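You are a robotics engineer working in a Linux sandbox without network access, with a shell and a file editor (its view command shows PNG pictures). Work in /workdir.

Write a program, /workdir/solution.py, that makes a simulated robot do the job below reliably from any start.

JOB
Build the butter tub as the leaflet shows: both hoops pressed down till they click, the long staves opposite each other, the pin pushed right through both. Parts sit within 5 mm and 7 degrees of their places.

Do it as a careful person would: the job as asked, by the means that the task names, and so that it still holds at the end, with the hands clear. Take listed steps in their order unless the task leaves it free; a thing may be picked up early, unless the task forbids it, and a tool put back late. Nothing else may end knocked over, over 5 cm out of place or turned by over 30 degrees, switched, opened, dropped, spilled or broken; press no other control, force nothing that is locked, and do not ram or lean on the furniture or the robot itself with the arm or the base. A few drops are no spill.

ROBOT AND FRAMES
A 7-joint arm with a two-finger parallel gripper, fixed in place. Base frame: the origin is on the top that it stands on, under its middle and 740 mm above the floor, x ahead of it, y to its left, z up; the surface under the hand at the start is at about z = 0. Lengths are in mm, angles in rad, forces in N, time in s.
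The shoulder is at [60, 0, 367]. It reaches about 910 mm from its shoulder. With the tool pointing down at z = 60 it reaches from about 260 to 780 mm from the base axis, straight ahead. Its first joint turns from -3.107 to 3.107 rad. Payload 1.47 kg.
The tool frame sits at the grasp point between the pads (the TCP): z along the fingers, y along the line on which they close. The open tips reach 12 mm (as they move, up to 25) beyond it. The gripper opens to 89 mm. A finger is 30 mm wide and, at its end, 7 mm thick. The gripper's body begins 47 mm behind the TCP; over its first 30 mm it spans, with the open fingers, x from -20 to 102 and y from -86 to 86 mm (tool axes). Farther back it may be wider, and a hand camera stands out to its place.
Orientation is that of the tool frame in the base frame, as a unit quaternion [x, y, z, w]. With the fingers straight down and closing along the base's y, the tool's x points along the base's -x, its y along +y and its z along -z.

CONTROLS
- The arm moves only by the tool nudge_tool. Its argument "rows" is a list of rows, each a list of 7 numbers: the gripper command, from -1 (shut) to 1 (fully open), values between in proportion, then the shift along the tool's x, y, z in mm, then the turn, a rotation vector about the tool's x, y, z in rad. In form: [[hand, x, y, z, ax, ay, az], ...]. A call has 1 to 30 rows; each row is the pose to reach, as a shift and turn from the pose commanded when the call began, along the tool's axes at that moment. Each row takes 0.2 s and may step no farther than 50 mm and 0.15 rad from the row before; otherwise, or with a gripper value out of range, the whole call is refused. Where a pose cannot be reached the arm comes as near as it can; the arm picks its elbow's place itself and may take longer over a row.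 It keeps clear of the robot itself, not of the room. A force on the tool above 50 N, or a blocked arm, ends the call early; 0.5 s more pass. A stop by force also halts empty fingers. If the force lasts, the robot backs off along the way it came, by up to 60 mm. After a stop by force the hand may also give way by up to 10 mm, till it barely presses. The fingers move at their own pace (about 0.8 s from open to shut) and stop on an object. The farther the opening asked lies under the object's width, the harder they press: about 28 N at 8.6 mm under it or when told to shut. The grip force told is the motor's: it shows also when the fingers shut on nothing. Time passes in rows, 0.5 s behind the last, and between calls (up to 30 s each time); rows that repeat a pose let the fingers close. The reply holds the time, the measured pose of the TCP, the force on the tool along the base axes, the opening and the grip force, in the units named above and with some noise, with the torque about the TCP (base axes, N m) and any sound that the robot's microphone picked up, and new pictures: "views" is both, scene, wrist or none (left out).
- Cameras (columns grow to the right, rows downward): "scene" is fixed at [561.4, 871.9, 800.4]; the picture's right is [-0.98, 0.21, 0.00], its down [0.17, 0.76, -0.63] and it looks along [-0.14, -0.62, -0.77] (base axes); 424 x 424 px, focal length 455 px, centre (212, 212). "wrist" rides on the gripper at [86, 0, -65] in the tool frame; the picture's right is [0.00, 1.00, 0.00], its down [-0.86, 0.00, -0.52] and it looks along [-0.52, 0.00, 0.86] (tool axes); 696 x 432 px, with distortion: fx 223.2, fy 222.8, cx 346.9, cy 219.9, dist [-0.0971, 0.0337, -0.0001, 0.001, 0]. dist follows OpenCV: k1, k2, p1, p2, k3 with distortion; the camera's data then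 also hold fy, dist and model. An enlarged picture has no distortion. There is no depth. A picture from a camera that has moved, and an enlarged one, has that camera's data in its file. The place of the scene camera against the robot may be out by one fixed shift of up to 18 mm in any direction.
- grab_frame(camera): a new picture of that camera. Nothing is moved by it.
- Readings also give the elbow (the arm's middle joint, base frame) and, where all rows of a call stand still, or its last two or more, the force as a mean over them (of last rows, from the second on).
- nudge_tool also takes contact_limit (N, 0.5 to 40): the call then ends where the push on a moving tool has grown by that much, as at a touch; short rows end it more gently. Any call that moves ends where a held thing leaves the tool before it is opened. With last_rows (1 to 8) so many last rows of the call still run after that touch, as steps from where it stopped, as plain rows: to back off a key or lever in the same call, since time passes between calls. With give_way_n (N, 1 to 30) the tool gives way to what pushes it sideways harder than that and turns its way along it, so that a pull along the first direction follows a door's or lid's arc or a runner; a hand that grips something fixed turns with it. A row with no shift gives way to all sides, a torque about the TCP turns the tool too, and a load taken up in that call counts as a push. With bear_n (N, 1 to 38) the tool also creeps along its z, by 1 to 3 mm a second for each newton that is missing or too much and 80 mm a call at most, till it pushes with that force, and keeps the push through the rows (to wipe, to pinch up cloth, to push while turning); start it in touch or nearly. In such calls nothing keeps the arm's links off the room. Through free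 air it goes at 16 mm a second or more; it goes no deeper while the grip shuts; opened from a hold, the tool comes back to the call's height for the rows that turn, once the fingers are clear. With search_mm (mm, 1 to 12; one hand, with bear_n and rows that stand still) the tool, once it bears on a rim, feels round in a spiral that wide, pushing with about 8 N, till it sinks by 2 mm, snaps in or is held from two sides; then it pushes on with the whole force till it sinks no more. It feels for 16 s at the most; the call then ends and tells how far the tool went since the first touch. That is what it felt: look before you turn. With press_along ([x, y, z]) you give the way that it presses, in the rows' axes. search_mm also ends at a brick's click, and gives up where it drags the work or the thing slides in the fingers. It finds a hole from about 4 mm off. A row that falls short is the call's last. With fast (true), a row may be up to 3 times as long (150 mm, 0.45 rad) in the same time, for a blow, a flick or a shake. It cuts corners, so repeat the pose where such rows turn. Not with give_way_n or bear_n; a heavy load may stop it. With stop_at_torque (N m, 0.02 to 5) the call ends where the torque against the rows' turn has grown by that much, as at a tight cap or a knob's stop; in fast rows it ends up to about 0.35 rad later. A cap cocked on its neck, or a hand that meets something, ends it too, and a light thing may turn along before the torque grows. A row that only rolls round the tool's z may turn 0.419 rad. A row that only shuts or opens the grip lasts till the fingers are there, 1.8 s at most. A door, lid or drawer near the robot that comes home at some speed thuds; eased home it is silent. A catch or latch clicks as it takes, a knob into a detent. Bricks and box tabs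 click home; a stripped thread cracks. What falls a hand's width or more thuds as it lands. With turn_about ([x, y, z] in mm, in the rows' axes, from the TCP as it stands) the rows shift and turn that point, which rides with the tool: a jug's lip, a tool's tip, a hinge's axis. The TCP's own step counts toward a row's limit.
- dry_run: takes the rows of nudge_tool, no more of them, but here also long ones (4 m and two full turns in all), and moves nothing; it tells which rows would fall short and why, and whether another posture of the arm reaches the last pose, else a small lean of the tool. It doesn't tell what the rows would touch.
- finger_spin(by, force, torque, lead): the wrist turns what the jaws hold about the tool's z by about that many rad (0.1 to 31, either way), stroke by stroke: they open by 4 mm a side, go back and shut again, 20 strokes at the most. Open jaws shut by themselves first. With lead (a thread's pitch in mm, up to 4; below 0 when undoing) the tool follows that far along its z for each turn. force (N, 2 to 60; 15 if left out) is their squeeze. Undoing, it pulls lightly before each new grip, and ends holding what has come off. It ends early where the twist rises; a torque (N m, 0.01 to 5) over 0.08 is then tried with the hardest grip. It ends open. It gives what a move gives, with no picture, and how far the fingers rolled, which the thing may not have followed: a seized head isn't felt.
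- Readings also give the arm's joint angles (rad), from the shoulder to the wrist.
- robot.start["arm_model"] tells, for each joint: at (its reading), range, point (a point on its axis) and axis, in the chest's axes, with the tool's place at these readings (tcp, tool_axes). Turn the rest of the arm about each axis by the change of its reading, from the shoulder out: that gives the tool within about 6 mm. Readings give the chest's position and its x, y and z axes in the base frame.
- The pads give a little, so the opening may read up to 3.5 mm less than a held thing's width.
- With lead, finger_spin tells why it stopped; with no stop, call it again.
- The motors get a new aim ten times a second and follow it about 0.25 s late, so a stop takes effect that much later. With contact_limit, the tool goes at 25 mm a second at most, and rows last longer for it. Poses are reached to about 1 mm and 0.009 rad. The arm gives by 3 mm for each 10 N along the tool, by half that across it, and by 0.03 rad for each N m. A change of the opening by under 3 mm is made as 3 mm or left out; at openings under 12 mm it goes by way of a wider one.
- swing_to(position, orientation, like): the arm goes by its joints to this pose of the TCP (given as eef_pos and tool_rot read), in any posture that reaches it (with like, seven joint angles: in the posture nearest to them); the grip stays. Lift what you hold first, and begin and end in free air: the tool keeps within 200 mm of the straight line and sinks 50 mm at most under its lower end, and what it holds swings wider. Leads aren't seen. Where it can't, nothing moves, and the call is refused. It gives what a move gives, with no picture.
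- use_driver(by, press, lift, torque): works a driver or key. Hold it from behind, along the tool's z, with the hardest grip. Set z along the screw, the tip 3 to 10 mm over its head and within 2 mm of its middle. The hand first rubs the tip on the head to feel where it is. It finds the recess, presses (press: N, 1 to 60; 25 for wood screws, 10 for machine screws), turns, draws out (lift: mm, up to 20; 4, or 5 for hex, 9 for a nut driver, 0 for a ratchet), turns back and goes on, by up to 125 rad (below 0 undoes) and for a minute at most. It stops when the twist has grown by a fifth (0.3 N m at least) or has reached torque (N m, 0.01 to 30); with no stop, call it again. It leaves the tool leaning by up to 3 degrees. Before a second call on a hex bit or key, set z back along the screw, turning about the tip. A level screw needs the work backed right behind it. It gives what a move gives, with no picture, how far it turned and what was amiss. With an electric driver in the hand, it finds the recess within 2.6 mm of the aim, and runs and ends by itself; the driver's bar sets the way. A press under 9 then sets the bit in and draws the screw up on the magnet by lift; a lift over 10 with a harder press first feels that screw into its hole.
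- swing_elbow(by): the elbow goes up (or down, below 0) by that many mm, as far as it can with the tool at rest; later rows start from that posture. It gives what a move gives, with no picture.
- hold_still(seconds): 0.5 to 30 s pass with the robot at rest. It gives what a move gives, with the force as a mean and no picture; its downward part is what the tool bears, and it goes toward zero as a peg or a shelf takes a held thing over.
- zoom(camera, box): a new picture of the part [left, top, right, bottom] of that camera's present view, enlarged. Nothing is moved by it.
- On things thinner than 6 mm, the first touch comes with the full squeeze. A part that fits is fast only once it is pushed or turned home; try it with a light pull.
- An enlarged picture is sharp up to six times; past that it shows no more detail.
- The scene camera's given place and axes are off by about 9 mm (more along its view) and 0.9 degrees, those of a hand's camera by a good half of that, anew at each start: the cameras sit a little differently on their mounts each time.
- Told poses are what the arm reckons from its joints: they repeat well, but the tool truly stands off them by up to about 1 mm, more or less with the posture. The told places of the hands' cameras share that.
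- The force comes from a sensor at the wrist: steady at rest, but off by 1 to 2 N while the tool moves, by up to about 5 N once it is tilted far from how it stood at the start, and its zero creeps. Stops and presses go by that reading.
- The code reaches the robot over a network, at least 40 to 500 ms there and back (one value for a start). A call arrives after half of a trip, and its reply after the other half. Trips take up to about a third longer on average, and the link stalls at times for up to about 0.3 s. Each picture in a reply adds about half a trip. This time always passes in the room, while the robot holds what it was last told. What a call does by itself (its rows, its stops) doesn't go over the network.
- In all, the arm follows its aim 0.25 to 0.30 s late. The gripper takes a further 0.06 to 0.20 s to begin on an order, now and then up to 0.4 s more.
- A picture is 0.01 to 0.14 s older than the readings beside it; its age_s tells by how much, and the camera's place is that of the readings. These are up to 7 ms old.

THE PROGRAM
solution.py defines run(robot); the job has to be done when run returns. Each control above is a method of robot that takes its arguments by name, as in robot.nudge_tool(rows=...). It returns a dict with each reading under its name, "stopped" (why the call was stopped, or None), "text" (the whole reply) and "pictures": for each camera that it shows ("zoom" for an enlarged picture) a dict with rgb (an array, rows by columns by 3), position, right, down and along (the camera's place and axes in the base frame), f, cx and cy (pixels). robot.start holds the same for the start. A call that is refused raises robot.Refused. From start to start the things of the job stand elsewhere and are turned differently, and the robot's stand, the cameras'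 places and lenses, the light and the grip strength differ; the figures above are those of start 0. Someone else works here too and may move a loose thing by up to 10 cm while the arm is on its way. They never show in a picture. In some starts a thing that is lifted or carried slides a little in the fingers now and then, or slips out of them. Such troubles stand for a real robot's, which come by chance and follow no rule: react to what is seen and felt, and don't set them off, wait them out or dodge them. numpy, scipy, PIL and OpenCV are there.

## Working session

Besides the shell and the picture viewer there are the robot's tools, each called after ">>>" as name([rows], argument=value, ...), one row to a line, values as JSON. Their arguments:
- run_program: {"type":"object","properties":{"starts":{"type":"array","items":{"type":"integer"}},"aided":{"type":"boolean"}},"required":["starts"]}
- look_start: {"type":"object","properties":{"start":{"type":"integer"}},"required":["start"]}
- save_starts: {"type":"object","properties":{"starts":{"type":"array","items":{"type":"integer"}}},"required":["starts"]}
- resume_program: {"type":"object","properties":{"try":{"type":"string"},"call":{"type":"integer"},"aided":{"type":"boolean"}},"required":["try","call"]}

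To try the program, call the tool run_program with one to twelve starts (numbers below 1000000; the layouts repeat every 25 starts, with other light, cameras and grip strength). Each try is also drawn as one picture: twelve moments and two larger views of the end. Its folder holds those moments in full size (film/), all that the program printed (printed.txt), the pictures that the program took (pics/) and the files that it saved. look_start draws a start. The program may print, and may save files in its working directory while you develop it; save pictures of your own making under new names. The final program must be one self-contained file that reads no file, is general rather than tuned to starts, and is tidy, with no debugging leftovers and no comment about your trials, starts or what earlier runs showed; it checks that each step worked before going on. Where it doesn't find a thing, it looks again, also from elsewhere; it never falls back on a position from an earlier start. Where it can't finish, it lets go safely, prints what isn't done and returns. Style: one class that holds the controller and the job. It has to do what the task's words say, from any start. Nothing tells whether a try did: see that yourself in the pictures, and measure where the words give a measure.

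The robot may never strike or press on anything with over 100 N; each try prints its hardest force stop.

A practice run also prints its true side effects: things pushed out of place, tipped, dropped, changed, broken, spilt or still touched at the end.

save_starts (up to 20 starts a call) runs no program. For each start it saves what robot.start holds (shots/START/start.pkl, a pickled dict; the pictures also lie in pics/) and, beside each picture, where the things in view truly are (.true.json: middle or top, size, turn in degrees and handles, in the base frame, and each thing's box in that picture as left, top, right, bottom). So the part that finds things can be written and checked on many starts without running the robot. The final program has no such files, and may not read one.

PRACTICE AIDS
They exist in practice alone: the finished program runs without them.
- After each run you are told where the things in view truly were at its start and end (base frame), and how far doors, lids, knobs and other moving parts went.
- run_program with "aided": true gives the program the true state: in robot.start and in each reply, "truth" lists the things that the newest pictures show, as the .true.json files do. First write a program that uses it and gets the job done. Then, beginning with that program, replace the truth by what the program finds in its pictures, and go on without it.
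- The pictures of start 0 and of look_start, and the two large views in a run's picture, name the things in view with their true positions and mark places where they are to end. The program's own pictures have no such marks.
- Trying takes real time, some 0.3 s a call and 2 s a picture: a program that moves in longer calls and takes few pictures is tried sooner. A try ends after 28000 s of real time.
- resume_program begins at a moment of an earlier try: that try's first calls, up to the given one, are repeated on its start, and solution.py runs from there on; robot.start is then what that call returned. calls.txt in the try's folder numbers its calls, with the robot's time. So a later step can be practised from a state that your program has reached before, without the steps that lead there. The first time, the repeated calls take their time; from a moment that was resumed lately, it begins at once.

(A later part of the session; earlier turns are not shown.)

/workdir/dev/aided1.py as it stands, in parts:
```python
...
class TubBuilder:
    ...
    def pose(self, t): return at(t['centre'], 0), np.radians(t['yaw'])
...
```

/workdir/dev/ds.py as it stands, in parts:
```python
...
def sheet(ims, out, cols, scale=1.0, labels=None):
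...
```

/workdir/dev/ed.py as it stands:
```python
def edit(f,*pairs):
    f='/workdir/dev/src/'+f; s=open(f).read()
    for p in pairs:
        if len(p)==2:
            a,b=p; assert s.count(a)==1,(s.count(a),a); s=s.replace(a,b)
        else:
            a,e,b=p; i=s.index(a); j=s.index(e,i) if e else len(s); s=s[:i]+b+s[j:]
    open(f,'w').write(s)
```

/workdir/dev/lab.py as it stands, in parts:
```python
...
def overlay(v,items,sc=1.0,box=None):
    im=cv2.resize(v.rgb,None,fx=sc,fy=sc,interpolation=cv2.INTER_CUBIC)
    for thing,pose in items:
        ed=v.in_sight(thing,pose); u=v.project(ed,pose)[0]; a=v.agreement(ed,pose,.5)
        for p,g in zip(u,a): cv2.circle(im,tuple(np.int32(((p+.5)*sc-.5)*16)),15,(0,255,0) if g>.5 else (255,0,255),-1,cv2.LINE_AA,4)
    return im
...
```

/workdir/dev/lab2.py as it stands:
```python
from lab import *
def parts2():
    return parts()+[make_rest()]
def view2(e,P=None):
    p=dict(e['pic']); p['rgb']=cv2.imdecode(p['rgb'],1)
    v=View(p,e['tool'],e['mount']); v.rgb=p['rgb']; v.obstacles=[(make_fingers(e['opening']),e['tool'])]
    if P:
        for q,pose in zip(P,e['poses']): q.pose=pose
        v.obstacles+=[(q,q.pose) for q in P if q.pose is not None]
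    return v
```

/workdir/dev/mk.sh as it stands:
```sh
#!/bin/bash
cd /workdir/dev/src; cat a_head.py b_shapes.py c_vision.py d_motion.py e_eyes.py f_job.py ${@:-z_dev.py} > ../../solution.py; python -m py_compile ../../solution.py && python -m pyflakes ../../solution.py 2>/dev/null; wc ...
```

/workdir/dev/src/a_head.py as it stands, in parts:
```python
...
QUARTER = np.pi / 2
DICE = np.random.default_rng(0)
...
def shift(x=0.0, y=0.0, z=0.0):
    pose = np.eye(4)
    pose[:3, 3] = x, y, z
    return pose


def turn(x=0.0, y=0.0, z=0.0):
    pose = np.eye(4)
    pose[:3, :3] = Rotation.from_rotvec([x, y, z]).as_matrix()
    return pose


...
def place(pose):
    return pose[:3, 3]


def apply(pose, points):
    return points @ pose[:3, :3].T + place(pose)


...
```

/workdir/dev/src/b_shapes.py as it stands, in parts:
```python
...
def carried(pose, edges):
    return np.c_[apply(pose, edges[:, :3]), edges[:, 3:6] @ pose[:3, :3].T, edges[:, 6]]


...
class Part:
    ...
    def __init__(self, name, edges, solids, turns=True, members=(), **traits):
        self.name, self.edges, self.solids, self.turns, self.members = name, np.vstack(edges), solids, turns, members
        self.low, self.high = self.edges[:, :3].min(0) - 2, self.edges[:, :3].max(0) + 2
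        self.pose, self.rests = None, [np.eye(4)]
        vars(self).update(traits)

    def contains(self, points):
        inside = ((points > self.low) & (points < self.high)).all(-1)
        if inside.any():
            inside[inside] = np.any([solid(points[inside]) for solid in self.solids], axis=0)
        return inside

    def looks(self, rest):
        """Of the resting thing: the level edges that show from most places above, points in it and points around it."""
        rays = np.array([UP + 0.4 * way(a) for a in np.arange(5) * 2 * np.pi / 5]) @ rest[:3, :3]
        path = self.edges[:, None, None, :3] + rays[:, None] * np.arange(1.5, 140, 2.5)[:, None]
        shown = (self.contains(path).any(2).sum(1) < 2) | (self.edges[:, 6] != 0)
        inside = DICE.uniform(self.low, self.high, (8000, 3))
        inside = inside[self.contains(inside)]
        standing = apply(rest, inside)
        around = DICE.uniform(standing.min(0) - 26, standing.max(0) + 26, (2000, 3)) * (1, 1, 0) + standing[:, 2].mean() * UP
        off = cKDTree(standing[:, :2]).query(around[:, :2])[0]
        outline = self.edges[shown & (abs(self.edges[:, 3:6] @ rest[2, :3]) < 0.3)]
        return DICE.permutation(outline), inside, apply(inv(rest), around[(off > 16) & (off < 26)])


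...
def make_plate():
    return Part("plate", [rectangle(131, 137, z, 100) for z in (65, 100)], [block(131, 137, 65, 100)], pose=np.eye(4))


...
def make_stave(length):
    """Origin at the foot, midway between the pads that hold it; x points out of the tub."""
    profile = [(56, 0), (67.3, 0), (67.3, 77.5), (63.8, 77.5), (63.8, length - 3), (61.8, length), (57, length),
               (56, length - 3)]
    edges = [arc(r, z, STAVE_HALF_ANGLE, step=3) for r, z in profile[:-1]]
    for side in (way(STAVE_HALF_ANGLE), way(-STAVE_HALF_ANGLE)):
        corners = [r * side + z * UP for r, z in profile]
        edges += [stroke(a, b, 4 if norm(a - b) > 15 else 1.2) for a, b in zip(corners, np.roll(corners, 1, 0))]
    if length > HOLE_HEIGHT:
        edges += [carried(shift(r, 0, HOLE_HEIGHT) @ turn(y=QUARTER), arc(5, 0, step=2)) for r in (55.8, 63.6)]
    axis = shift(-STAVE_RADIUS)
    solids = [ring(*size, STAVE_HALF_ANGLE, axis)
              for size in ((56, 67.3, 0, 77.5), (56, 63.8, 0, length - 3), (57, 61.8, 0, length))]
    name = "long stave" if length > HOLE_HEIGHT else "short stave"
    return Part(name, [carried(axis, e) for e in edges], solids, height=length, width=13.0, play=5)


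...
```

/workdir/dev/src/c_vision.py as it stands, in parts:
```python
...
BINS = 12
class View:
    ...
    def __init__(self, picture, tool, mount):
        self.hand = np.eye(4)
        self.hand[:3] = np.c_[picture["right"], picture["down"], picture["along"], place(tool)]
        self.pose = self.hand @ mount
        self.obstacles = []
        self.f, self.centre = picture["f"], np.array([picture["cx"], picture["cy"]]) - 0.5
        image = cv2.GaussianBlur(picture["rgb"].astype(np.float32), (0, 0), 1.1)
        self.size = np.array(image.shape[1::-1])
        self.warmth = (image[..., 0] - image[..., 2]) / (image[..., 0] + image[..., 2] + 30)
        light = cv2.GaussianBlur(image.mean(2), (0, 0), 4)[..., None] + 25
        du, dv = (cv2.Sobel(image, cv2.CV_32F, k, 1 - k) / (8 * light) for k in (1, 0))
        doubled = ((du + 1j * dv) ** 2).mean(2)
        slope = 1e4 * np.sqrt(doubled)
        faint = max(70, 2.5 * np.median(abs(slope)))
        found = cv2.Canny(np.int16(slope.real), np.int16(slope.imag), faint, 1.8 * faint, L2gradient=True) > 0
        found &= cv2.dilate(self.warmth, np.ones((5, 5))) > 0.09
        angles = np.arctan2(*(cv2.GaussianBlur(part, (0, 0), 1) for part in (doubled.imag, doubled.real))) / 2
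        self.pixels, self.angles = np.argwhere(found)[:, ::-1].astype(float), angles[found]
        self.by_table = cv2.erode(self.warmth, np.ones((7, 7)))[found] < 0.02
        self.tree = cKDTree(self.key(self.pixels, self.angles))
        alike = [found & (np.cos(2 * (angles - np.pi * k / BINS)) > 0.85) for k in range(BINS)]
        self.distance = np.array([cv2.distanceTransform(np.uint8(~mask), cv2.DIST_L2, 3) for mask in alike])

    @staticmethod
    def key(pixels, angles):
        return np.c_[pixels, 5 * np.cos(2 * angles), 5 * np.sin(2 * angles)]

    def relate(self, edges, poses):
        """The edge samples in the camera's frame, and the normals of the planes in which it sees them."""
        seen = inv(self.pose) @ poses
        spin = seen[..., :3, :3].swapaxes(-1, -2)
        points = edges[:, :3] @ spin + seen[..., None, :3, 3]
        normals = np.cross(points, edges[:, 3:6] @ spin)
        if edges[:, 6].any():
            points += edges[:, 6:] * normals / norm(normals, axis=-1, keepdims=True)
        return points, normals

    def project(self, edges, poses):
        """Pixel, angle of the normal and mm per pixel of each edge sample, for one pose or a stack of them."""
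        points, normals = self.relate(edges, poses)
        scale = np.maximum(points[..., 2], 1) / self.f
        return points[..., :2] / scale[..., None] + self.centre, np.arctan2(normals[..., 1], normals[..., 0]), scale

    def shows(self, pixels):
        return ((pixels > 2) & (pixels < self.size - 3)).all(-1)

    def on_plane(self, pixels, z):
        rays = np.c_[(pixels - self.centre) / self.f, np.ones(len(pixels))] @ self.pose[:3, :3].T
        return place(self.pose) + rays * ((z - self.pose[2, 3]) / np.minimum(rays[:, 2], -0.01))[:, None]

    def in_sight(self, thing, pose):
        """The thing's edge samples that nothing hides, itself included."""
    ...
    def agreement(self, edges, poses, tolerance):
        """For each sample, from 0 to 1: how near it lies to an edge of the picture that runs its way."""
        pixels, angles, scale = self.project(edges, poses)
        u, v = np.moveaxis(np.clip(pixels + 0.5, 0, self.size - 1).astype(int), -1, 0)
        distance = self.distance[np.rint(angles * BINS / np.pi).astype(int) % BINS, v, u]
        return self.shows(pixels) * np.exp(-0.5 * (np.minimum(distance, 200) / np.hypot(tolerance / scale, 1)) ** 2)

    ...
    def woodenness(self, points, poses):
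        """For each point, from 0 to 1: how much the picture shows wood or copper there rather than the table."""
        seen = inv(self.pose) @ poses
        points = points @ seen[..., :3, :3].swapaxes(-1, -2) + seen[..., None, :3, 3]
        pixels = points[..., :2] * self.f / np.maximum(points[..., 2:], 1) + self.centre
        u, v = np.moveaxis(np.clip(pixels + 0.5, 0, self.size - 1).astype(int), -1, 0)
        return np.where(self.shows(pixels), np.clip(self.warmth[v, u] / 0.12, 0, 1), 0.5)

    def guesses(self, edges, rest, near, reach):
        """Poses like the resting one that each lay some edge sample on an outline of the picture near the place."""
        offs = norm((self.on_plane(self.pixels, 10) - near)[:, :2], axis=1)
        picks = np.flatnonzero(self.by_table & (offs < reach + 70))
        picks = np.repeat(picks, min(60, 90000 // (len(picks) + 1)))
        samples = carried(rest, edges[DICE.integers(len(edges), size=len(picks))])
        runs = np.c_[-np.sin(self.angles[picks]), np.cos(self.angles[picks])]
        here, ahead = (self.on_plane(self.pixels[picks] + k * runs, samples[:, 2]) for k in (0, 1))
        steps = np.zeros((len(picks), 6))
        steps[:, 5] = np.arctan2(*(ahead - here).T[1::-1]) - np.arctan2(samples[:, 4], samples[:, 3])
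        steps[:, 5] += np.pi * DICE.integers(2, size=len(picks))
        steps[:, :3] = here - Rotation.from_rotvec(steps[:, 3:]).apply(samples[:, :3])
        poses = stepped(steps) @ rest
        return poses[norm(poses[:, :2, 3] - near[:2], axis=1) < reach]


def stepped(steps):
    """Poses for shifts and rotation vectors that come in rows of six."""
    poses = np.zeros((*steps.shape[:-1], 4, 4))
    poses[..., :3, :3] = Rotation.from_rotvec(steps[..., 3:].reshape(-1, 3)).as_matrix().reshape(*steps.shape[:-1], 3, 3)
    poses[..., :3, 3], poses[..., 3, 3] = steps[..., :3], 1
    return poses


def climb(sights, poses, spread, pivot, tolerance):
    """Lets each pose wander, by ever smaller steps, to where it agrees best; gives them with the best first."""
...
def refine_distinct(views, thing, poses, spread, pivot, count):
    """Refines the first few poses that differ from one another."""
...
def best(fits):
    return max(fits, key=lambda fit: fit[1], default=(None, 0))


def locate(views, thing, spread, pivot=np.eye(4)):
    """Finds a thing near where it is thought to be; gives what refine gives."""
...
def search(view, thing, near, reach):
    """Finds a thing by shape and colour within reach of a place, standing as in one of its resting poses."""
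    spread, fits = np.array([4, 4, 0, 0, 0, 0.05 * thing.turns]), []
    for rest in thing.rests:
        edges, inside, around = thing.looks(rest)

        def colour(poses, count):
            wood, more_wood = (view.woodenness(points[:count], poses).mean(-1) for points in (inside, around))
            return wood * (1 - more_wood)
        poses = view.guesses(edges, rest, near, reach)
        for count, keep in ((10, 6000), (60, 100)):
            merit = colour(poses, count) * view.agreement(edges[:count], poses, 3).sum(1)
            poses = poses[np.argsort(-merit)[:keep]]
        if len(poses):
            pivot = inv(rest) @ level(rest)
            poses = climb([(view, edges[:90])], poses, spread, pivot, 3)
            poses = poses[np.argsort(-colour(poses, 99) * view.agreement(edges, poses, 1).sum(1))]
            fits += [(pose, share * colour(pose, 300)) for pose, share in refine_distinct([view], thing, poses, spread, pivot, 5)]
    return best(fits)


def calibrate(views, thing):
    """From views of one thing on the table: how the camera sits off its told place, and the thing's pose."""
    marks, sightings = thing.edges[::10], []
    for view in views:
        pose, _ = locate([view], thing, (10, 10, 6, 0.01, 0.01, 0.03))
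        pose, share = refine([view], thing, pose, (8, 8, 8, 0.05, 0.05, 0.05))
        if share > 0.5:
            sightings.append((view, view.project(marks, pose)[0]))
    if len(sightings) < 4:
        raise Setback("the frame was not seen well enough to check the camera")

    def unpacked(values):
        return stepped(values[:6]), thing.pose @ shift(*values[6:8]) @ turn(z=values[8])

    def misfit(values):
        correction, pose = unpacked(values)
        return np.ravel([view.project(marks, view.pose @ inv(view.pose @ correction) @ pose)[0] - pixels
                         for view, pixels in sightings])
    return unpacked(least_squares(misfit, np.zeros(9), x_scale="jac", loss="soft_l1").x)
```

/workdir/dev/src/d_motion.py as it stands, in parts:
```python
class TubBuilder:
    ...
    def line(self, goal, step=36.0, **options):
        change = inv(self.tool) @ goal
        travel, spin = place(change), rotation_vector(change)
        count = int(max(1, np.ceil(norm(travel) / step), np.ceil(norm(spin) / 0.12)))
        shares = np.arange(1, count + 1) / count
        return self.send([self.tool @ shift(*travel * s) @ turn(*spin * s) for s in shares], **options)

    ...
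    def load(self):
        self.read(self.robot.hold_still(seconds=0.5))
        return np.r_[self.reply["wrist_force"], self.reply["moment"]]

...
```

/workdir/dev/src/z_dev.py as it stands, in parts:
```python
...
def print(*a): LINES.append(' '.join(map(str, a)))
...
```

```bash
cd /workdir; grep -H -E "INJECT|CASE" runs/055*/log.txt | sed 's/runs.055_start//;s/.log.txt//' | sed "s/'size'.*'yaw'/yaw/" | cut -c1-190
```

```text
201:INJECT wide hoop [177.    2.8 145.2]
201:CASE 20 wide hoop 3 [{'name': 'wide hoop', 'centre': [347.0, 60.0, 26.0], yaw: -77.0, 'tilt': 10, 'foot_top_z': [-5.0, 57.0]}]
201:INJECT narrow hoop [188.8  48.9 200.7]
201:CASE 39 narrow hoop 4 [{'name': 'narrow hoop', 'centre': [319.0, -17.0, 37.0], yaw: -33.0, 'tilt': 24, 'foot_top_z': [-4.0, 78.0]}]
201:INJECT long stave [-64.   89.3 183.4]
201:CASE 48 long stave 7 [{'name': 'long stave', 'centre': [386.0, 234.0, 9.0], yaw: -1.0, 'tilt': 90, 'foot_top_z': [-5.0, 22.0]}]
201:INJECT short stave [-238.9   54.2  184.8]
201:CASE 57 short stave 14 [{'name': 'short stave', 'centre': [385.0, 408.0, 29.0], yaw: -153.0, 'tilt': 90, 'foot_top_z': [22.0, 37.0]}]
201:INJECT tub lid [-339.7  -73.7  189.9]
201:CASE 72 tub lid 5 [{'name': 'tub lid', 'centre': [186.0, 609.0, 17.0], yaw: 9.0, 'tilt': 0, 'foot_top_z': [0.0, 34.0]}]
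203:INJECT wide hoop [  0.3   0.  132.5]
203:CASE 20 wide hoop 3 [{'name': 'wide hoop', 'centre': [283.0, -99.0, 27.0], yaw: -118.0, 'tilt': 0, 'foot_top_z': [13.0, 41.0]}]
203:INJECT locking pin [ 13.2   7.8 124.6]
203:CASE 33 locking pin 6 [{'name': 'locking pin', 'centre': [272.0, -134.0, 45.0], yaw: -107.0, 'tilt': 0, 'foot_top_z': [36.0, 54.0]}]
203:INJECT narrow hoop [346.9 -30.3 199.5]
203:CASE 46 narrow hoop 4 [{'name': 'narrow hoop', 'centre': [-30.0, -365.0, 10.0], yaw: -123.0, 'tilt': 0, 'foot_top_z': [0.0, 19.0]}]
203:INJECT long stave [-147.    21.6  184.9]
203:CASE 55 long stave 7 [{'name': 'long stave', 'centre': [402.0, -11.0, 77.0], yaw: -138.0, 'tilt': 0, 'foot_top_z': [8.0, 146.0]}]
203:INJECT short stave [-329.4  -34.5  185.4]
203:CASE 64 short stave 14 [{'name': 'short stave', 'centre': [499.0, 146.0, 29.0], yaw: 161.0, 'tilt': 90, 'foot_top_z': [22.0, 37.0]}]
203:INJECT tub lid [-530.6   57.3  128. ]
203:CASE 79 tub lid 5 [{'name': 'tub lid', 'centre': [695.0, 236.0, 17.0], yaw: -24.0, 'tilt': 0, 'foot_top_z': [0.0, 34.0]}]
209:INJECT long stave [ 41.2  45.6 184. ]
209:CASE 26 long stave 10 [{'name': 'long stave', 'centre': [416.0, -206.0, 12.0], yaw: -129.0, 'tilt': 91, 'foot_top_z': [-1.0, 25.0]}]
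209:INJECT short stave [-50.9  51.8 184.6]
209:CASE 56 short stave 8 [{'name': 'short stave', 'centre': [419.0, -134.0, 12.0], yaw: -112.0, 'tilt': 90, 'foot_top_z': [-1.0, 24.0]}]
209:INJECT tub lid [-441.    18.9  142.5]
209:CASE 96 tub lid 5 [{'name': 'tub lid', 'centre': [255.0, 306.0, 17.0], yaw: -22.0, 'tilt': 0, 'foot_top_z': [0.0, 34.0]}]
209:INJECT locking pin [287.6 213.4 184.7]
209:CASE 109 locking pin 6 [{'name': 'locking pin', 'centre': [485.0, -472.0, 6.0], yaw: 112.0, 'tilt': 23, 'foot_top_z': [-8.0, 21.0]}]
210:INJECT short stave [-253.6   34.5  185.4]
210:CASE 54 short stave 8 [{'name': 'short stave', 'centre': [291.0, 211.0, 29.0], yaw: 122.0, 'tilt': 90, 'foot_top_z': [22.0, 37.0]}]
210:INJECT narrow hoop [392.3 -80.7 199.1]
210:CASE 88 narrow hoop 4 [{'name': 'narrow hoop', 'centre': [206.0, -472.0, 10.0], yaw: -95.0, 'tilt': 0, 'foot_top_z': [0.0, 19.0]}]
210:INJECT tub lid [-324.2   38.3  149. ]
210:CASE 103 tub lid 5 [{'name': 'tub lid', 'centre': [296.0, 290.0, 41.0], yaw: 60.0, 'tilt': 3, 'foot_top_z': [20.0, 62.0]}]
210:INJECT locking pin [  1.8   0.  136.7]
210:CASE 130 locking pin 6 [{'name': 'locking pin', 'centre': [271.0, -72.0, 120.0], yaw: -45.0, 'tilt': 0, 'foot_top_z': [111.0, 129.0]}]
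213:INJECT short stave [-174.2   69.9  185. ]
213:CASE 54 short stave 8 [{'name': 'short stave', 'centre': [291.0, 347.0, 29.0], yaw: -171.0, 'tilt': 90, 'foot_top_z': [22.0, 37.0]}]
216:INJECT long stave [ 72.6  -0.8 181.7]
216:CASE 26 long stave 7 [{'name': 'long stave', 'centre': [209.0, -168.0, 11.0], yaw: -48.0, 'tilt': 96, 'foot_top_z': [-4.0, 26.0]}]
216:INJECT narrow hoop [298.1  40.5 199.9]
216:CASE 88 narrow hoop 4 [{'name': 'narrow hoop', 'centre': [77.0, -350.0, 10.0], yaw: -138.0, 'tilt': 0, 'foot_top_z': [0.0, 19.0]}]
216:INJECT tub lid [-389.2   42.5  132.9]
216:CASE 103 tub lid 5 [{'name': 'tub lid', 'centre': [660.0, 212.0, 39.0], yaw: 42.0, 'tilt': 0, 'foot_top_z': [22.0, 56.0]}]
216:INJECT locking pin [183.  168.  185.5]
216:CASE 116 locking pin 6 [{'name': 'locking pin', 'centre': [356.0, -304.0, 6.0], yaw: 77.0, 'tilt': 157, 'foot_top_z': [-8.0, 21.0]}]
222:INJECT short stave [-266.5 -104.   185.2]
222:CASE 40 short stave 14 [{'name': 'short stave', 'centre': [470.0, 251.0, 72.0], yaw: -145.0, 'tilt': 0, 'foot_top_z': [22.0, 122.0]}]
222:INJECT narrow hoop [ -0.4  -0.  161.1]
222:CASE 90 narrow hoop 4 [{'name': 'narrow hoop', 'centre': [363.0, -41.0, 86.0], yaw: -112.0, 'tilt': 35, 'foot_top_z': [24.0, 148.0]}]
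222:INJECT tub lid [-151.7    0.9  161.2]
222:CASE 103 tub lid 5 [{'name': 'tub lid', 'centre': [481.0, 86.0, 36.0], yaw: 143.0, 'tilt': 23, 'foot_top_z': [-8.0, 79.0]}]
222:INJECT locking pin [308.5 225.1 153.2]
222:CASE 116 locking pin 6 [{'name': 'locking pin', 'centre': [289.0, -410.0, 6.0], yaw: 58.0, 'tilt': 23, 'foot_top_z': [-8.0, 21.0]}]
```

```bash
cd /workdir; cat > dev/lay2.py <<'E'
import json,numpy as np,glob
for s in range(25):
    T={}
    for f in glob.glob(f'shots/{s}/pics/*.true.json'):
        for x in json.load(open(f))['things']: T.setdefault(x['name'],x)
    if 'tub bottom' not in T: print(s,'no bottom',list(T)); continue
    c=np.array(T['tub bottom']['centre'][:2]); a=np.radians(T['tub bottom']['yaw']); R=np.array([[np.cos(a),-np.sin(a)],[np.sin(a),np.cos(a)]])
    f=lambda p:((np.array(p[:2])-c)@R).round().astype(int).tolist()
    r=lambda p:int(np.hypot(p[0]-60,p[1]))
    print(s,'j1',f([60,0]),'r',r(c),'back %.2f'%((a+np.pi/2+np.pi)%(2*np.pi)-np.pi),*[f"{n.split()[-1] if 'hoop' not in n else n[0]}{f(T[n]['centre'])}r{r(T[n]['centre'])}"+(f"y{(T[n]['yaw']-np.degrees(a)+180)%360-180:.0f}" if n in('tub leaflet','stave stand') else '') for n in('stave stand','tub lid','wide hoop','narrow hoop','locking pin','pin rest','tub leaflet') if n in T], [ (n,f(T[n]['centre'])) for n in T if 'billet' in n][:1])
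print(T['tub leaflet'],set(T))
E
python dev/lay2.py | sed 's/, /,/g'
```

```text
0 j1 [187,-177] r 258 back -0.79 stand[-271,45]r509y-1 lid[-535,-133]r723 w[200,5]r182 n[409,-24]r269 pin[212,136]r314 []
1 j1 [230,-210] r 311 back 0.00 stand[-242,89]r558y4 lid[-471,-102]r709 w[176,2]r218 n[369,-65]r200 pin[267,135]r346 []
2 j1 [238,-228] r 329 back -0.79 stand[-275,25]r571y0 lid[-528,-79]r779 w[206,1]r231 n[414,-54]r247 pin[190,204]r434 rest[187,204]r434 leaflet[-135,285]r633y1 []
3 j1 [88,-228] r 243 back -0.79 lid[-571,75]r725 w[196,-13]r240 n[398,-78]r344 pin[280,115]r392 rest[277,115]r391 leaflet[-126,256]r528y-9 [('juniper billet',[380,320])]
4 j1 [138,-177] r 224 back -0.79 stand[-255,7]r433y15 lid[-530,-24]r685 w[185,-8]r176 n[380,-81]r261 pin[315,184]r402 leaflet[-115,238]r486y5 []
5 j1 [88,-228] r 243 back -0.79 lid[-518,54]r667 w[173,-21]r224 n[383,-105]r319 pin[201,133]r377 rest[197,134]r377 leaflet[-149,286]r566y1 [('juniper billet',[380,320])]
6 j1 [188,-228] r 295 back -0.79 stand[-276,-120]r477y4 lid[-520,-4]r742 w[187,-27]r200 n[411,-78]r268 pin[212,124]r352 []
7 j1 [88,-228] r 243 back -0.79 stand[-264,106]r485y-6 lid[-499,-88]r603 w[174,-10]r234 n[386,-89]r329 pin[204,160]r404 leaflet[-129,309]r578y2 []
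8 no bottom ['long stave','short stave','tub lid','locking pin','wide hoop','stave stand']
9 j1 [-170,-210] r 270 back 0.00 lid[-556,-128]r394 w[195,-70]r390 n[392,-53]r583 pin[289,215]r625 rest[220,120]r510 []
10 j1 [-70,-210] r 221 back 0.00 lid[-559,15]r538 w[190,-88]r287 n[392,-79]r480 pin[187,192]r477 rest[185,190]r474 leaflet[-144,278]r493y-3 [('juniper billet',[380,320])]
11 j1 [170,-270] r 319 back -1.57 stand[-277,-4]r520y-2 lid[-461,-213]r633 w[190,-31]r239 n[407,-37]r332 []
12 j1 [88,-228] r 243 back -0.79 stand[-265,-107]r372y16 lid[-431,122]r625 n[394,-87]r336 pin[234,118]r375 leaflet[-1,281]r516y2 []
13 j1 [130,-210] r 246 back 0.00 stand[-255,25]r451y12 lid[-495,-120]r631 w[176,-64]r153 n[398,-113]r285 pin[220,87]r310 leaflet[-106,294]r556y0 []
14 j1 [137,-228] r 265 back -0.79 lid[-554,-31]r718 w[189,-25]r209 n[385,-53]r303 pin[122,119]r346 rest[118,120]r347 leaflet[-95,299]r575y1 [('juniper billet',[380,320])]
15 j1 [230,-210] r 311 back 0.00 stand[-288,80]r593y-21 lid[-546,-15]r800 w[194,-47]r166 n[380,-9]r250 pin[260,111]r322 leaflet[-49,312]r591y1 []
16 j1 [137,-228] r 265 back -0.79 lid[-583,88]r785 w[175,-10]r221 n[363,9]r327 pin[283,218]r468 rest[219,120]r357 leaflet[-78,302]r571y-4 [('juniper billet',[380,320])]
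17 j1 [188,-228] r 295 back -0.79 lid[-516,57]r759 w[172,-9]r219 n[389,-42]r273 pin[321,216]r463 rest[221,120]r349 leaflet[-72,303]r590y-3 [('juniper billet',[380,320])]
18 j1 [88,-228] r 243 back -0.79 lid[-551,-30]r668 w[185,-1]r246 n[380,-124]r309 pin[234,114]r371 rest[231,114]r370 leaflet[-13,282]r519y-9 []
19 j1 [-170,-210] r 270 back 0.00 stand[-284,31]r266y10 w[180,-25]r395 n[397,-111]r575 pin[262,165]r572 leaflet[-125,304]r515y-3 [('juniper billet',[-520,320])]
20 j1 [188,-228] r 295 back -0.79 lid[-527,-21]r744 w[211,-53]r176 n[411,-46]r287 pin[220,100]r328 rest[217,101]r330 leaflet[-53,281]r562y1 []
21 j1 [88,-228] r 243 back -0.79 stand[-251,69]r450y-27 lid[-521,-107]r620 w[182,-26]r222 pin[211,153]r399 []
22 no bottom ['long stave','short stave','tub lid','locking pin','wide hoop','narrow hoop','stave stand']
23 j1 [-70,-210] r 221 back 0.00 stand[-282,-52]r264y23 lid[-579,-44]r535 w[203,-99]r294 n[410,-80]r497 pin[261,65]r430 leaflet[-86,287]r497y7 []
24 no bottom ['long stave','short stave','tub lid','locking pin','wide hoop','narrow hoop','juniper billet','tub leaflet']
{'name': 'tub leaflet','centre': [626.0,124.0,133.0],'size': [420.0,193.0,265.0],'yaw': -50.0,'tilt': 0,'foot_top_z': [0.0,265.0],'box': [188,145,381,377]} {'long stave','tub leaflet','short stave','tub lid','locking pin','narrow hoop','juniper billet','wide hoop'}
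```

```bash
cd /workdir/dev; cat ds.py | head -30; cat > t20.py <<'E'
from lab2 import *
cases=[]
for r in sorted(glob.glob('/workdir/runs/055_*')):
    d=pickle.load(open(r+'/log.pkl','rb'))
    for n,e in enumerate(d['log']):
        if 'case' in e: cases.append((r[-3:],n,d['log'][n:n+6]))
pickle.dump(cases,open('cases.pkl','wb'))
ims=[]
for s,n,es in cases:
    if es[0]['case']['index']>=7:
        im=cv2.imdecode(es[1]['pic']['rgb'],1); print(s,n,im.shape,es[1]['pic']['f'],es[4]['pic']['f'] if len(es)>4 else '')
        k=400/max(im.shape[:2]); im=cv2.resize(im,None,fx=k,fy=k,interpolation=cv2.INTER_AREA); o=np.zeros((330,400,3),np.uint8); h=min(330,im.shape[0]); o[:h,:im.shape[1]]=im[:h]
        cv2.putText(o,f'{s} {n}',(3,14),0,.5,(255,255,0),1); ims.append(o)
ims+=[ims[0]*0]*3
cv2.imwrite('a.png',np.vstack([np.hstack(ims[i*4:i*4+4]) for i in range(3)])[:,:,::-1])
E
python t20.py
```

```text
import pickle, cv2, numpy as np
def load(r): return pickle.load(open(f'/workdir/runs/{r}/log.pkl','rb'))
def sheet(ims, out, cols, scale=1.0, labels=None):
    ims=[cv2.resize(np.ascontiguousarray(i[:,:,::-1]) if i.ndim==3 else cv2.cvtColor(i,cv2.COLOR_GRAY2BGR),None,fx=scale,fy=scale,interpolation=cv2.INTER_AREA if scale<1 else cv2.INTER_CUBIC) for i in ims]
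    h=max(i.shape[0] for i in ims); w=max(i.shape[1] for i in ims); rows=(len(ims)+cols-1)//cols
    S=np.zeros((rows*h,cols*w,3),np.uint8)
    for k,i in enumerate(ims):
        if labels: cv2.putText(i,str(labels[k]),(3,12),0,0.45,(0,255,255),1)
        S[k//cols*h:k//cols*h+i.shape[0],k%cols*w:k%cols*w+i.shape[1]]=i
    cv2.imwrite(out,S)
201 48 (434, 696, 3) 378.3 687.5
201 57 (434, 696, 3) 446.7 634.6
203 55 (434, 696, 3) 354.9 492.1
203 64 (434, 696, 3) 386.0 602.5
209 26 (434, 696, 3) 373.2 659.1
209 56 (434, 696, 3) 439.4 660.3
210 54 (434, 696, 3) 362.6 641.0
213 54 (434, 696, 3) 362.8 663.5
216 26 (434, 696, 3) 462.3 604.1
222 40 (434, 696, 3) 366.0 545.8
```

View /workdir/dev/a.png

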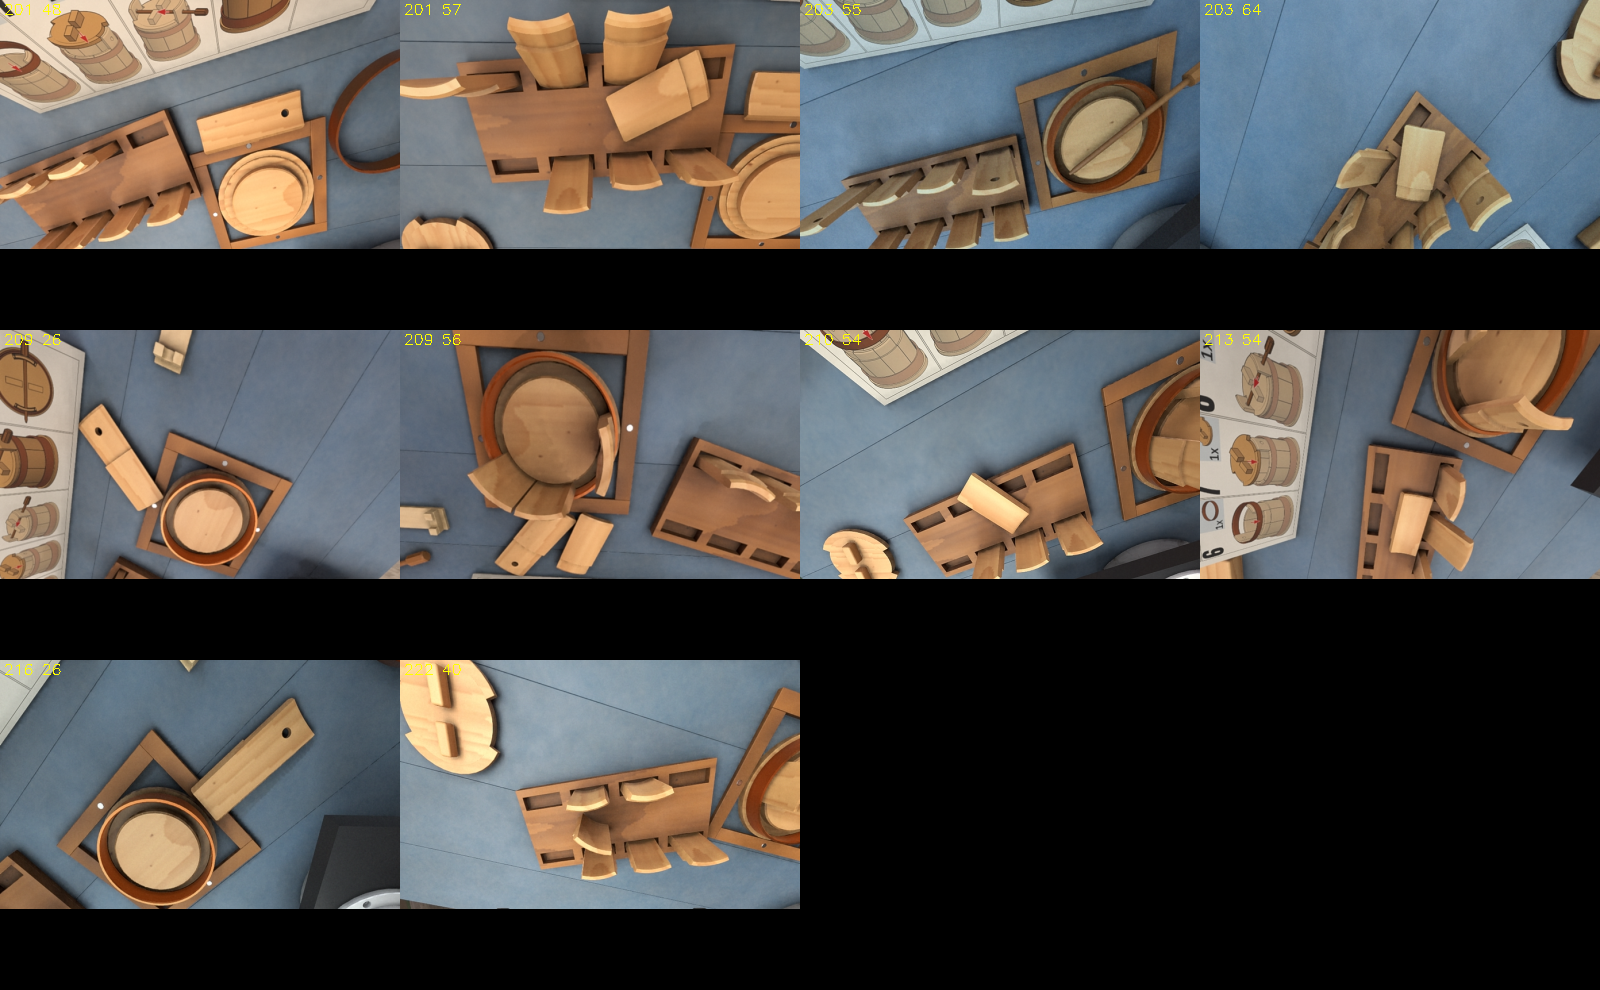

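```bash
cd /workdir/dev; cp -r src src_ctx5; cat > e1.py <<'E'
from ed import edit
edit('c_vision.py',
('''        self.pixels, self.angles = np.argwhere(found)''','    @staticmethod\n    def key',
'''        self.pixels, self.angles = np.argwhere(found)[:, ::-1].astype(float), angles[found]
        self.telling = cv2.erode(self.warmth, np.ones((7, 7)))[found] < 0.02
        self.index()

    def index(self):
        self.tree, self.distance = cKDTree(self.key(self.pixels, self.angles)), []
        for k in range(BINS):
            blank = np.ones(self.size[::-1], np.uint8)
            u, v = self.pixels[np.cos(2 * (self.angles - np.pi * k / BINS)) > 0.85].astype(int).T
            blank[v, u] = 0
            self.distance.append(cv2.distanceTransform(blank, cv2.DIST_L2, 3))
        self.distance = np.array(self.distance)

    def unexplained(self):
        """The view without those edges that the known things account for."""
        known = np.vstack([carried(at, self.in_sight(part, at)) for part, at in self.obstacles[2:]])
        known = np.vstack([known + np.c_[step * known[:, 3:6], np.zeros((len(known), 4))] for step in range(-2, 4)])
        pixels, angles, _ = self.project(known, np.eye(4))
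        left = cKDTree(self.key(pixels, angles)).query(self.key(self.pixels, self.angles))[0] > 2.8
        view = copy(self)
        view.pixels, view.angles, view.telling = self.pixels[left], self.angles[left], np.ones(left.sum(), bool)
        view.index()
        return view

'''),
('    def guesses(self','def stepped(',
'''    def guesses(self, edges, rests, near, reach):
        """Poses like the resting ones that each lay some edge sample on an outline of the picture near the place."""
        offs = norm((self.on_plane(self.pixels, 10) - near)[:, :2], axis=1)
        picks = np.flatnonzero(self.telling & (offs < reach + 70))
        picks = np.repeat(picks, min(60, 90000 // (len(picks) + 1)))
        rests, samples = (items[DICE.integers(len(items), size=len(picks))] for items in (rests, edges))
        points, ways = (np.einsum("nij,nj->ni", rests[:, :3, :3], samples[:, k:k + 3]) for k in (0, 3))
        points += rests[:, :3, 3]
        runs = np.c_[-np.sin(self.angles[picks]), np.cos(self.angles[picks])]
        here, ahead = (self.on_plane(self.pixels[picks] + k * runs, points[:, 2]) for k in (0, 1))
        normals = np.cross(here - place(self.pose), ahead - here)
        between = (normals[:, :2] @ (1, 1j)) * (ways[:, :2] @ (1, -1j))
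        off_normal = np.arccos(np.clip(-normals[:, 2] * ways[:, 2] / (abs(between) + 1e-9), -1, 1))
        steps = np.zeros((len(picks), 6))
        steps[:, 5] = np.angle(between) + off_normal * DICE.choice((1, -1), len(picks))
        steps[:, :3] = here - Rotation.from_rotvec(steps[:, 3:]).apply(points)
        poses = stepped(steps) @ rests
        return poses[norm(poses[:, :2, 3] - near[:2], axis=1) < reach]


'''),
('view.guesses(edges, rest, near, reach)','view.guesses(edges, rest[None], near, reach)'),
('def calibrate(','''def tumbled(thing, attitude, count=500):
    """Poses about an attitude, as a thing may lie after a fall: level or tilted, on the table or on other things."""
    steps = np.zeros((count, 6))
    steps[:, 3:5] = DICE.normal(size=(count, 2)) * DICE.choice((0, 0.05, 0.2, 0.45), (count, 1))
    poses = stepped(steps) @ attitude
    support = DICE.choice(np.r_[[0] * 12, [8, 22] * 4, 15, 30, 30, 40, 55, 70, 85, 100, 115], count)
    poses[:, 2, 3] = support - (poses[:, 2, :3] @ thing.edges[:, :3].T).min(1)
    return poses


def hunt(views, thing, near, reach):
    """Finds a thing that has fallen, from views of several sides; gives the best fit for each attitude."""
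    views, fits = [view.unexplained() for view in views], []
    pivot = shift(*(thing.low + thing.high) / 2)
    spread = np.array([4, 4, 4, 0.08, 0.08, 0.08 * thing.turns])
    for attitude in thing.attitudes:
        edges, inside, _ = thing.looks(attitude, 1)
        rests = tumbled(thing, attitude)
        poses = np.vstack([view.guesses(edges[abs(edges[:, 3:6] @ attitude[2, :3]) < 0.3], rests, near, reach) for view in views])

        def plausible(poses):
            points = inside[:100] @ poses[..., :3, :3].swapaxes(-1, -2) + poses[..., None, :3, 3]
            buried = np.any([points[..., 2] < -1, *(part.contains(apply(inv(at), points)) for part, at in views[0].obstacles[1:])], 0)
            wood = np.min([view.woodenness(inside[:100], poses) for view in views], axis=0)
            return np.exp(-3 * buried.mean(-1)) * (0.5 + 0.5 * wood.mean(-1))
        for count, keep in ((8, 10000), (60, 600)):
            poses = poses[np.argsort(-sum(view.agreement(edges[:count], poses, 3).sum(1) for view in views))[:keep]]
        if len(poses):
            merit = plausible(poses) * sum(view.agreement(edges[:150], poses, 2.5).sum(1) for view in views)
            poses = climb([(view, edges[:80]) for view in views], poses[np.argsort(-merit)[:50]], spread, pivot, 3)
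            merit = plausible(poses) * sum(view.agreement(edges, poses, 1).sum(1) for view in views)
            refined = refine_distinct(views, thing, poses[np.argsort(-merit)], spread, pivot, 4)
            fits.append(best((pose, share * plausible(pose)) for pose, share in refined))
    return fits


def calibrate('''))
edit('b_shapes.py',
('def looks(self, rest):','def looks(self, rest, steepest=0.3):'),
('rest[2, :3]) < 0.3)]','rest[2, :3]) <= steepest)]'),
('self.pose, self.rests = None, [np.eye(4)]','self.pose, self.rests, self.attitudes = None, [np.eye(4)], [np.eye(4)]'),
('''height=length, width=13.0, play=5)''','''height=length, width=13.0, play=5,
                attitudes=[turn(y=QUARTER), turn(y=-QUARTER), np.eye(4)])'''))
E
python e1.py; cat > t21.py <<'E'
from lab2 import *
import sys
cases=pickle.load(open('cases.pkl','rb')); ims=[];labs=[]
for s,n,es in cases:
    c=es[0]['case']; i=c['index']
    if not eval(sys.argv[1]): continue
    P=parts2(); thing=P[i]; out=f'{s} {n} {thing.name}'
    tr=c['truth'][0] if c['truth'] else None
    for k in (0,3):
        if len(es)<k+3: continue
        vs=[view2(e,P) for e in es[k:k+3]]
        for v in vs: v.obstacles.insert(1,(make_plate(),np.eye(4)))
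        t0=time.time(); fits=hunt(vs,thing,place(c['was']) if k==0 else np.array(tr['centre']),230 if k==0 else 100); pose,sh=best(fits)
        mid=np.array([-1.0,0,thing.high[2]/2-1]) if i>=7 else np.array([0,0,0 if i==6 else thing.high[2]/2-1])
        out+=f" | {np.array([f[1] for f in fits])} err {norm(apply(pose,mid)-tr['centre']):.1f} tilt {np.degrees(np.arccos(min(1,pose[2,2]))):.0f}/{tr['tilt']} {time.time()-t0:.0f}s"
        if k==0: ims.append(overlay(vs[1],[(thing,pose)])); labs.append(f'{s} {n}')
    print(out,flush=True)
sheet(ims,'a.png',4,.58,labs)
E
export OMP_NUM_THREADS=1 OPENBLAS_NUM_THREADS=1; python t21.py 'i>=7'
```

```text
201 48 long stave | [0.65 0.44 0.25] err 0.4 tilt 90/90 8s | [0.8  0.44 0.19] err 0.3 tilt 90/90 6s
201 57 short stave | [0.46 0.7  0.35] err 1.0 tilt 91/90 8s | [0.41 0.79 0.36] err 0.5 tilt 90/90 6s
203 55 long stave | [0.28 0.21 0.54] err 0.9 tilt 0/0 8s | [0.25 0.15 0.56] err 0.5 tilt 0/0 7s
203 64 short stave | [0.51 0.7  0.44] err 1.0 tilt 89/90 8s | [0.46 0.77 0.46] err 1.0 tilt 90/90 7s
209 26 long stave | [0.61 0.79 0.26] err 0.3 tilt 92/91 7s | [0.48 0.82 0.5 ] err 0.5 tilt 91/91 6s
209 56 short stave | [0.42 0.64 0.37] err 1.3 tilt 89/90 7s | [0.46 0.81 0.75] err 0.6 tilt 90/90 6s
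210 54 short stave | [0.76 0.45 0.31] err 0.6 tilt 90/90 7s | [0.84 0.44 0.37] err 1.0 tilt 90/90 6s
213 54 short stave | [0.7  0.46 0.26] err 0.2 tilt 89/90 7s | [0.78 0.48 0.16] err 0.4 tilt 89/90 6s
216 26 long stave | [0.77 0.51 0.18] err 0.3 tilt 96/96 8s | [0.78 0.51 0.18] err 0.4 tilt 95/96 6s
222 40 short stave | [0.24 0.23 0.67] err 1.7 tilt 0/0 8s | [0.27 0.21 0.78] err 1.8 tilt 0/0 7s
```

```bash
cd /workdir/dev; export OMP_NUM_THREADS=1 OPENBLAS_NUM_THREADS=1; (python t21.py 'i<7' > o1.txt &) ; cat > t22.py <<'E'
from lab2 import *
cases=pickle.load(open('cases.pkl','rb'))
for s,n,es in cases:
    c=es[0]['case']; i=c['index']
    if i<7: continue
    P=parts2(); thing=P[i]; tr=c['truth'][0]
    vs=[view2(e,P) for e in es[3:6]]
    for v in vs: v.obstacles.insert(1,(make_plate(),np.eye(4)))
    pose,sh=best(hunt(vs,thing,np.array(tr['centre']),60))
    res=[]
    for p in (pose,pose@shift(z=thing.height)@turn(x=np.pi)):
        thing.pose=p; res.append(locate(vs,thing,(2,2,2,.04,.04,.04),shift(z=50))[1])
    print(s,n,thing.name,'convex up' if pose[2,0]>.5 else 'concave up' if pose[2,0]<-.5 else 'upright',np.array(res))
E
python t22.py; sleep 20; cat o1.txt
```

```text
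201 48 long stave concave up [0.84 0.66]
201 57 short stave convex up [0.8  0.45]
203 55 long stave upright [0.8 0.5]
203 64 short stave convex up [0.78 0.46]
209 26 long stave convex up [0.82 0.42]
209 56 short stave convex up [0.81 0.46]
210 54 short stave concave up [0.84 0.7 ]
213 54 short stave concave up [0.81 0.74]
216 26 long stave concave up [0.82 0.59]
222 40 short stave upright [0.79 0.59]
201 20 wide hoop | [0.87] err 0.6 tilt 10/10 3s | [0.81] err 0.6 tilt 9/10 2s
201 39 narrow hoop | [0.79] err 1.4 tilt 23/24 2s | [0.86] err 0.7 tilt 24/24 2s
201 72 tub lid | [0.77] err 0.9 tilt 1/0 2s | [0.8] err 1.1 tilt 0/0 2s
203 20 wide hoop | [0.47] err 0.8 tilt 2/0 2s | [0.73] err 0.5 tilt 0/0 2s
203 33 locking pin | [0.68] err 0.7 tilt 5/0 3s | [0.74] err 0.4 tilt 7/0 2s
203 46 narrow hoop | [0.67] err 1.5 tilt 1/0 3s | [0.77] err 1.3 tilt 0/0 2s
203 79 tub lid | [0.72] err 0.6 tilt 0/0 3s | [0.77] err 0.9 tilt 0/0 3s
209 96 tub lid | [0.76] err 0.9 tilt 1/0 3s | [0.82] err 0.5 tilt 0/0 3s
209 109 locking pin | [0.72] err 1.9 tilt 4/23 3s | [0.74] err 1.9 tilt 3/23 2s
210 88 narrow hoop | [0.79] err 1.6 tilt 0/0 2s | [0.84] err 1.5 tilt 0/0 2s
210 103 tub lid | [0.79] err 0.5 tilt 3/3 3s | [0.8] err 0.7 tilt 3/3 3s
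210 130 locking pin | [0.68] err 1.2 tilt 5/0 4s | [0.7] err 0.8 tilt 8/0 3s
216 88 narrow hoop | [0.73] err 1.6 tilt 0/0 3s | [0.75] err 1.0 tilt 0/0 2s
216 103 tub lid | [0.76] err 1.7 tilt 0/0 3s | [0.77] err 1.5 tilt 1/0 3s
216 116 locking pin | [0.7] err 1.6 tilt 20/157 3s | [0.72] err 0.9 tilt 5/157 2s
```

```bash
cd /workdir/dev; tail -4 o1.txt; grep -h "inspect.*stave" ../runs/05[2-5]*/log.txt | sed 's/.*d \[//; s/\] \[/ /; s/\]//' | awk '{print $1,$2,$3,$4,$5,$6,$7}' | python -c "
import sys,numpy as np
a=np.array([l.split() for l in sys.stdin],float); print(len(a)); print(a.mean(0).round(2),a.std(0).round(2),a.min(0),a.max(0),sep='\n')"
grep -h "\] tub \[" ../runs/05[2-5]*/log.txt | sed 's/.*tub \[//; s/\]//' | python -c "
import sys,numpy as np
a=np.array([l.split() for l in sys.stdin],float); print(len(a),a.std(0).round(2),a.min(0),a.max(0))"
cat > t23.py <<'E'
from lab2 import *
ims=[]
for r in ('055_start201','055_start210'):
    d=load(r); tub=d['log'][-1]['tub']; X,Y=np.meshgrid(np.arange(-900,900,2.),np.arange(520,-480,-2.)); pts=apply(tub,np.c_[X.ravel(),Y.ravel(),0*X.ravel()])
    out=np.zeros((len(pts),3),np.uint8); bestd=np.full(len(pts),1e9)
    for e in d['log']:
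        if e['name'] is None:
            v=view2(e); q=apply(inv(v.pose),pts); u=q[:,:2]/np.maximum(q[:,2:],1)*v.f+v.centre; ok=v.shows(u)&(q[:,2]>0)&(u[:,1]<v.size[1]*.66); dd=norm(q,axis=1); ok&=dd<bestd
            out[ok]=v.rgb[u[ok,1].astype(int),u[ok,0].astype(int)]; bestd[ok]=dd[ok]
    im=out.reshape(*X.shape,3)
    for x in range(-800,900,200): cv2.line(im,((x+900)//2,0),((x+900)//2,500),(255,255,0),1); cv2.putText(im,str(x),((x+900)//2,12),0,.4,(255,255,255))
    for y in range(-400,500,200): cv2.line(im,(0,(520-y)//2),(900,(520-y)//2),(255,255,0),1); cv2.putText(im,str(y),(0,(520-y)//2),0,.4,(255,255,255))
    ims.append(im)
sheet(ims,'a.png',1)
E
python t23.py
```

```text
216 116 locking pin | [0.7] err 1.6 tilt 20/157 3s | [0.72] err 0.9 tilt 5/157 2s
222 90 narrow hoop | [0.44] err 0.5 tilt 34/35 3s | [0.53] err 0.6 tilt 34/35 2s
222 103 tub lid | [0.76] err 1.0 tilt 22/23 3s | [0.81] err 0.9 tilt 22/23 2s
222 116 locking pin | [0.67] err 1.8 tilt 3/23 3s | [0.72] err 1.8 tilt 8/23 3s
96
[-0.2  -0.07  0.08 -0.05 -0.01  0.01  0.75]
[0.56 1.07 1.   0.42 0.14 0.36 0.05]
[-1.5  -2.5  -1.6  -1.   -0.4  -1.1   0.56]
[1.   2.5  2.7  1.2  0.3  1.1  0.83]
132 [0.41 0.41 0.09] [-0.9  -0.9   0.47] [1.7  1.2  0.81]
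```

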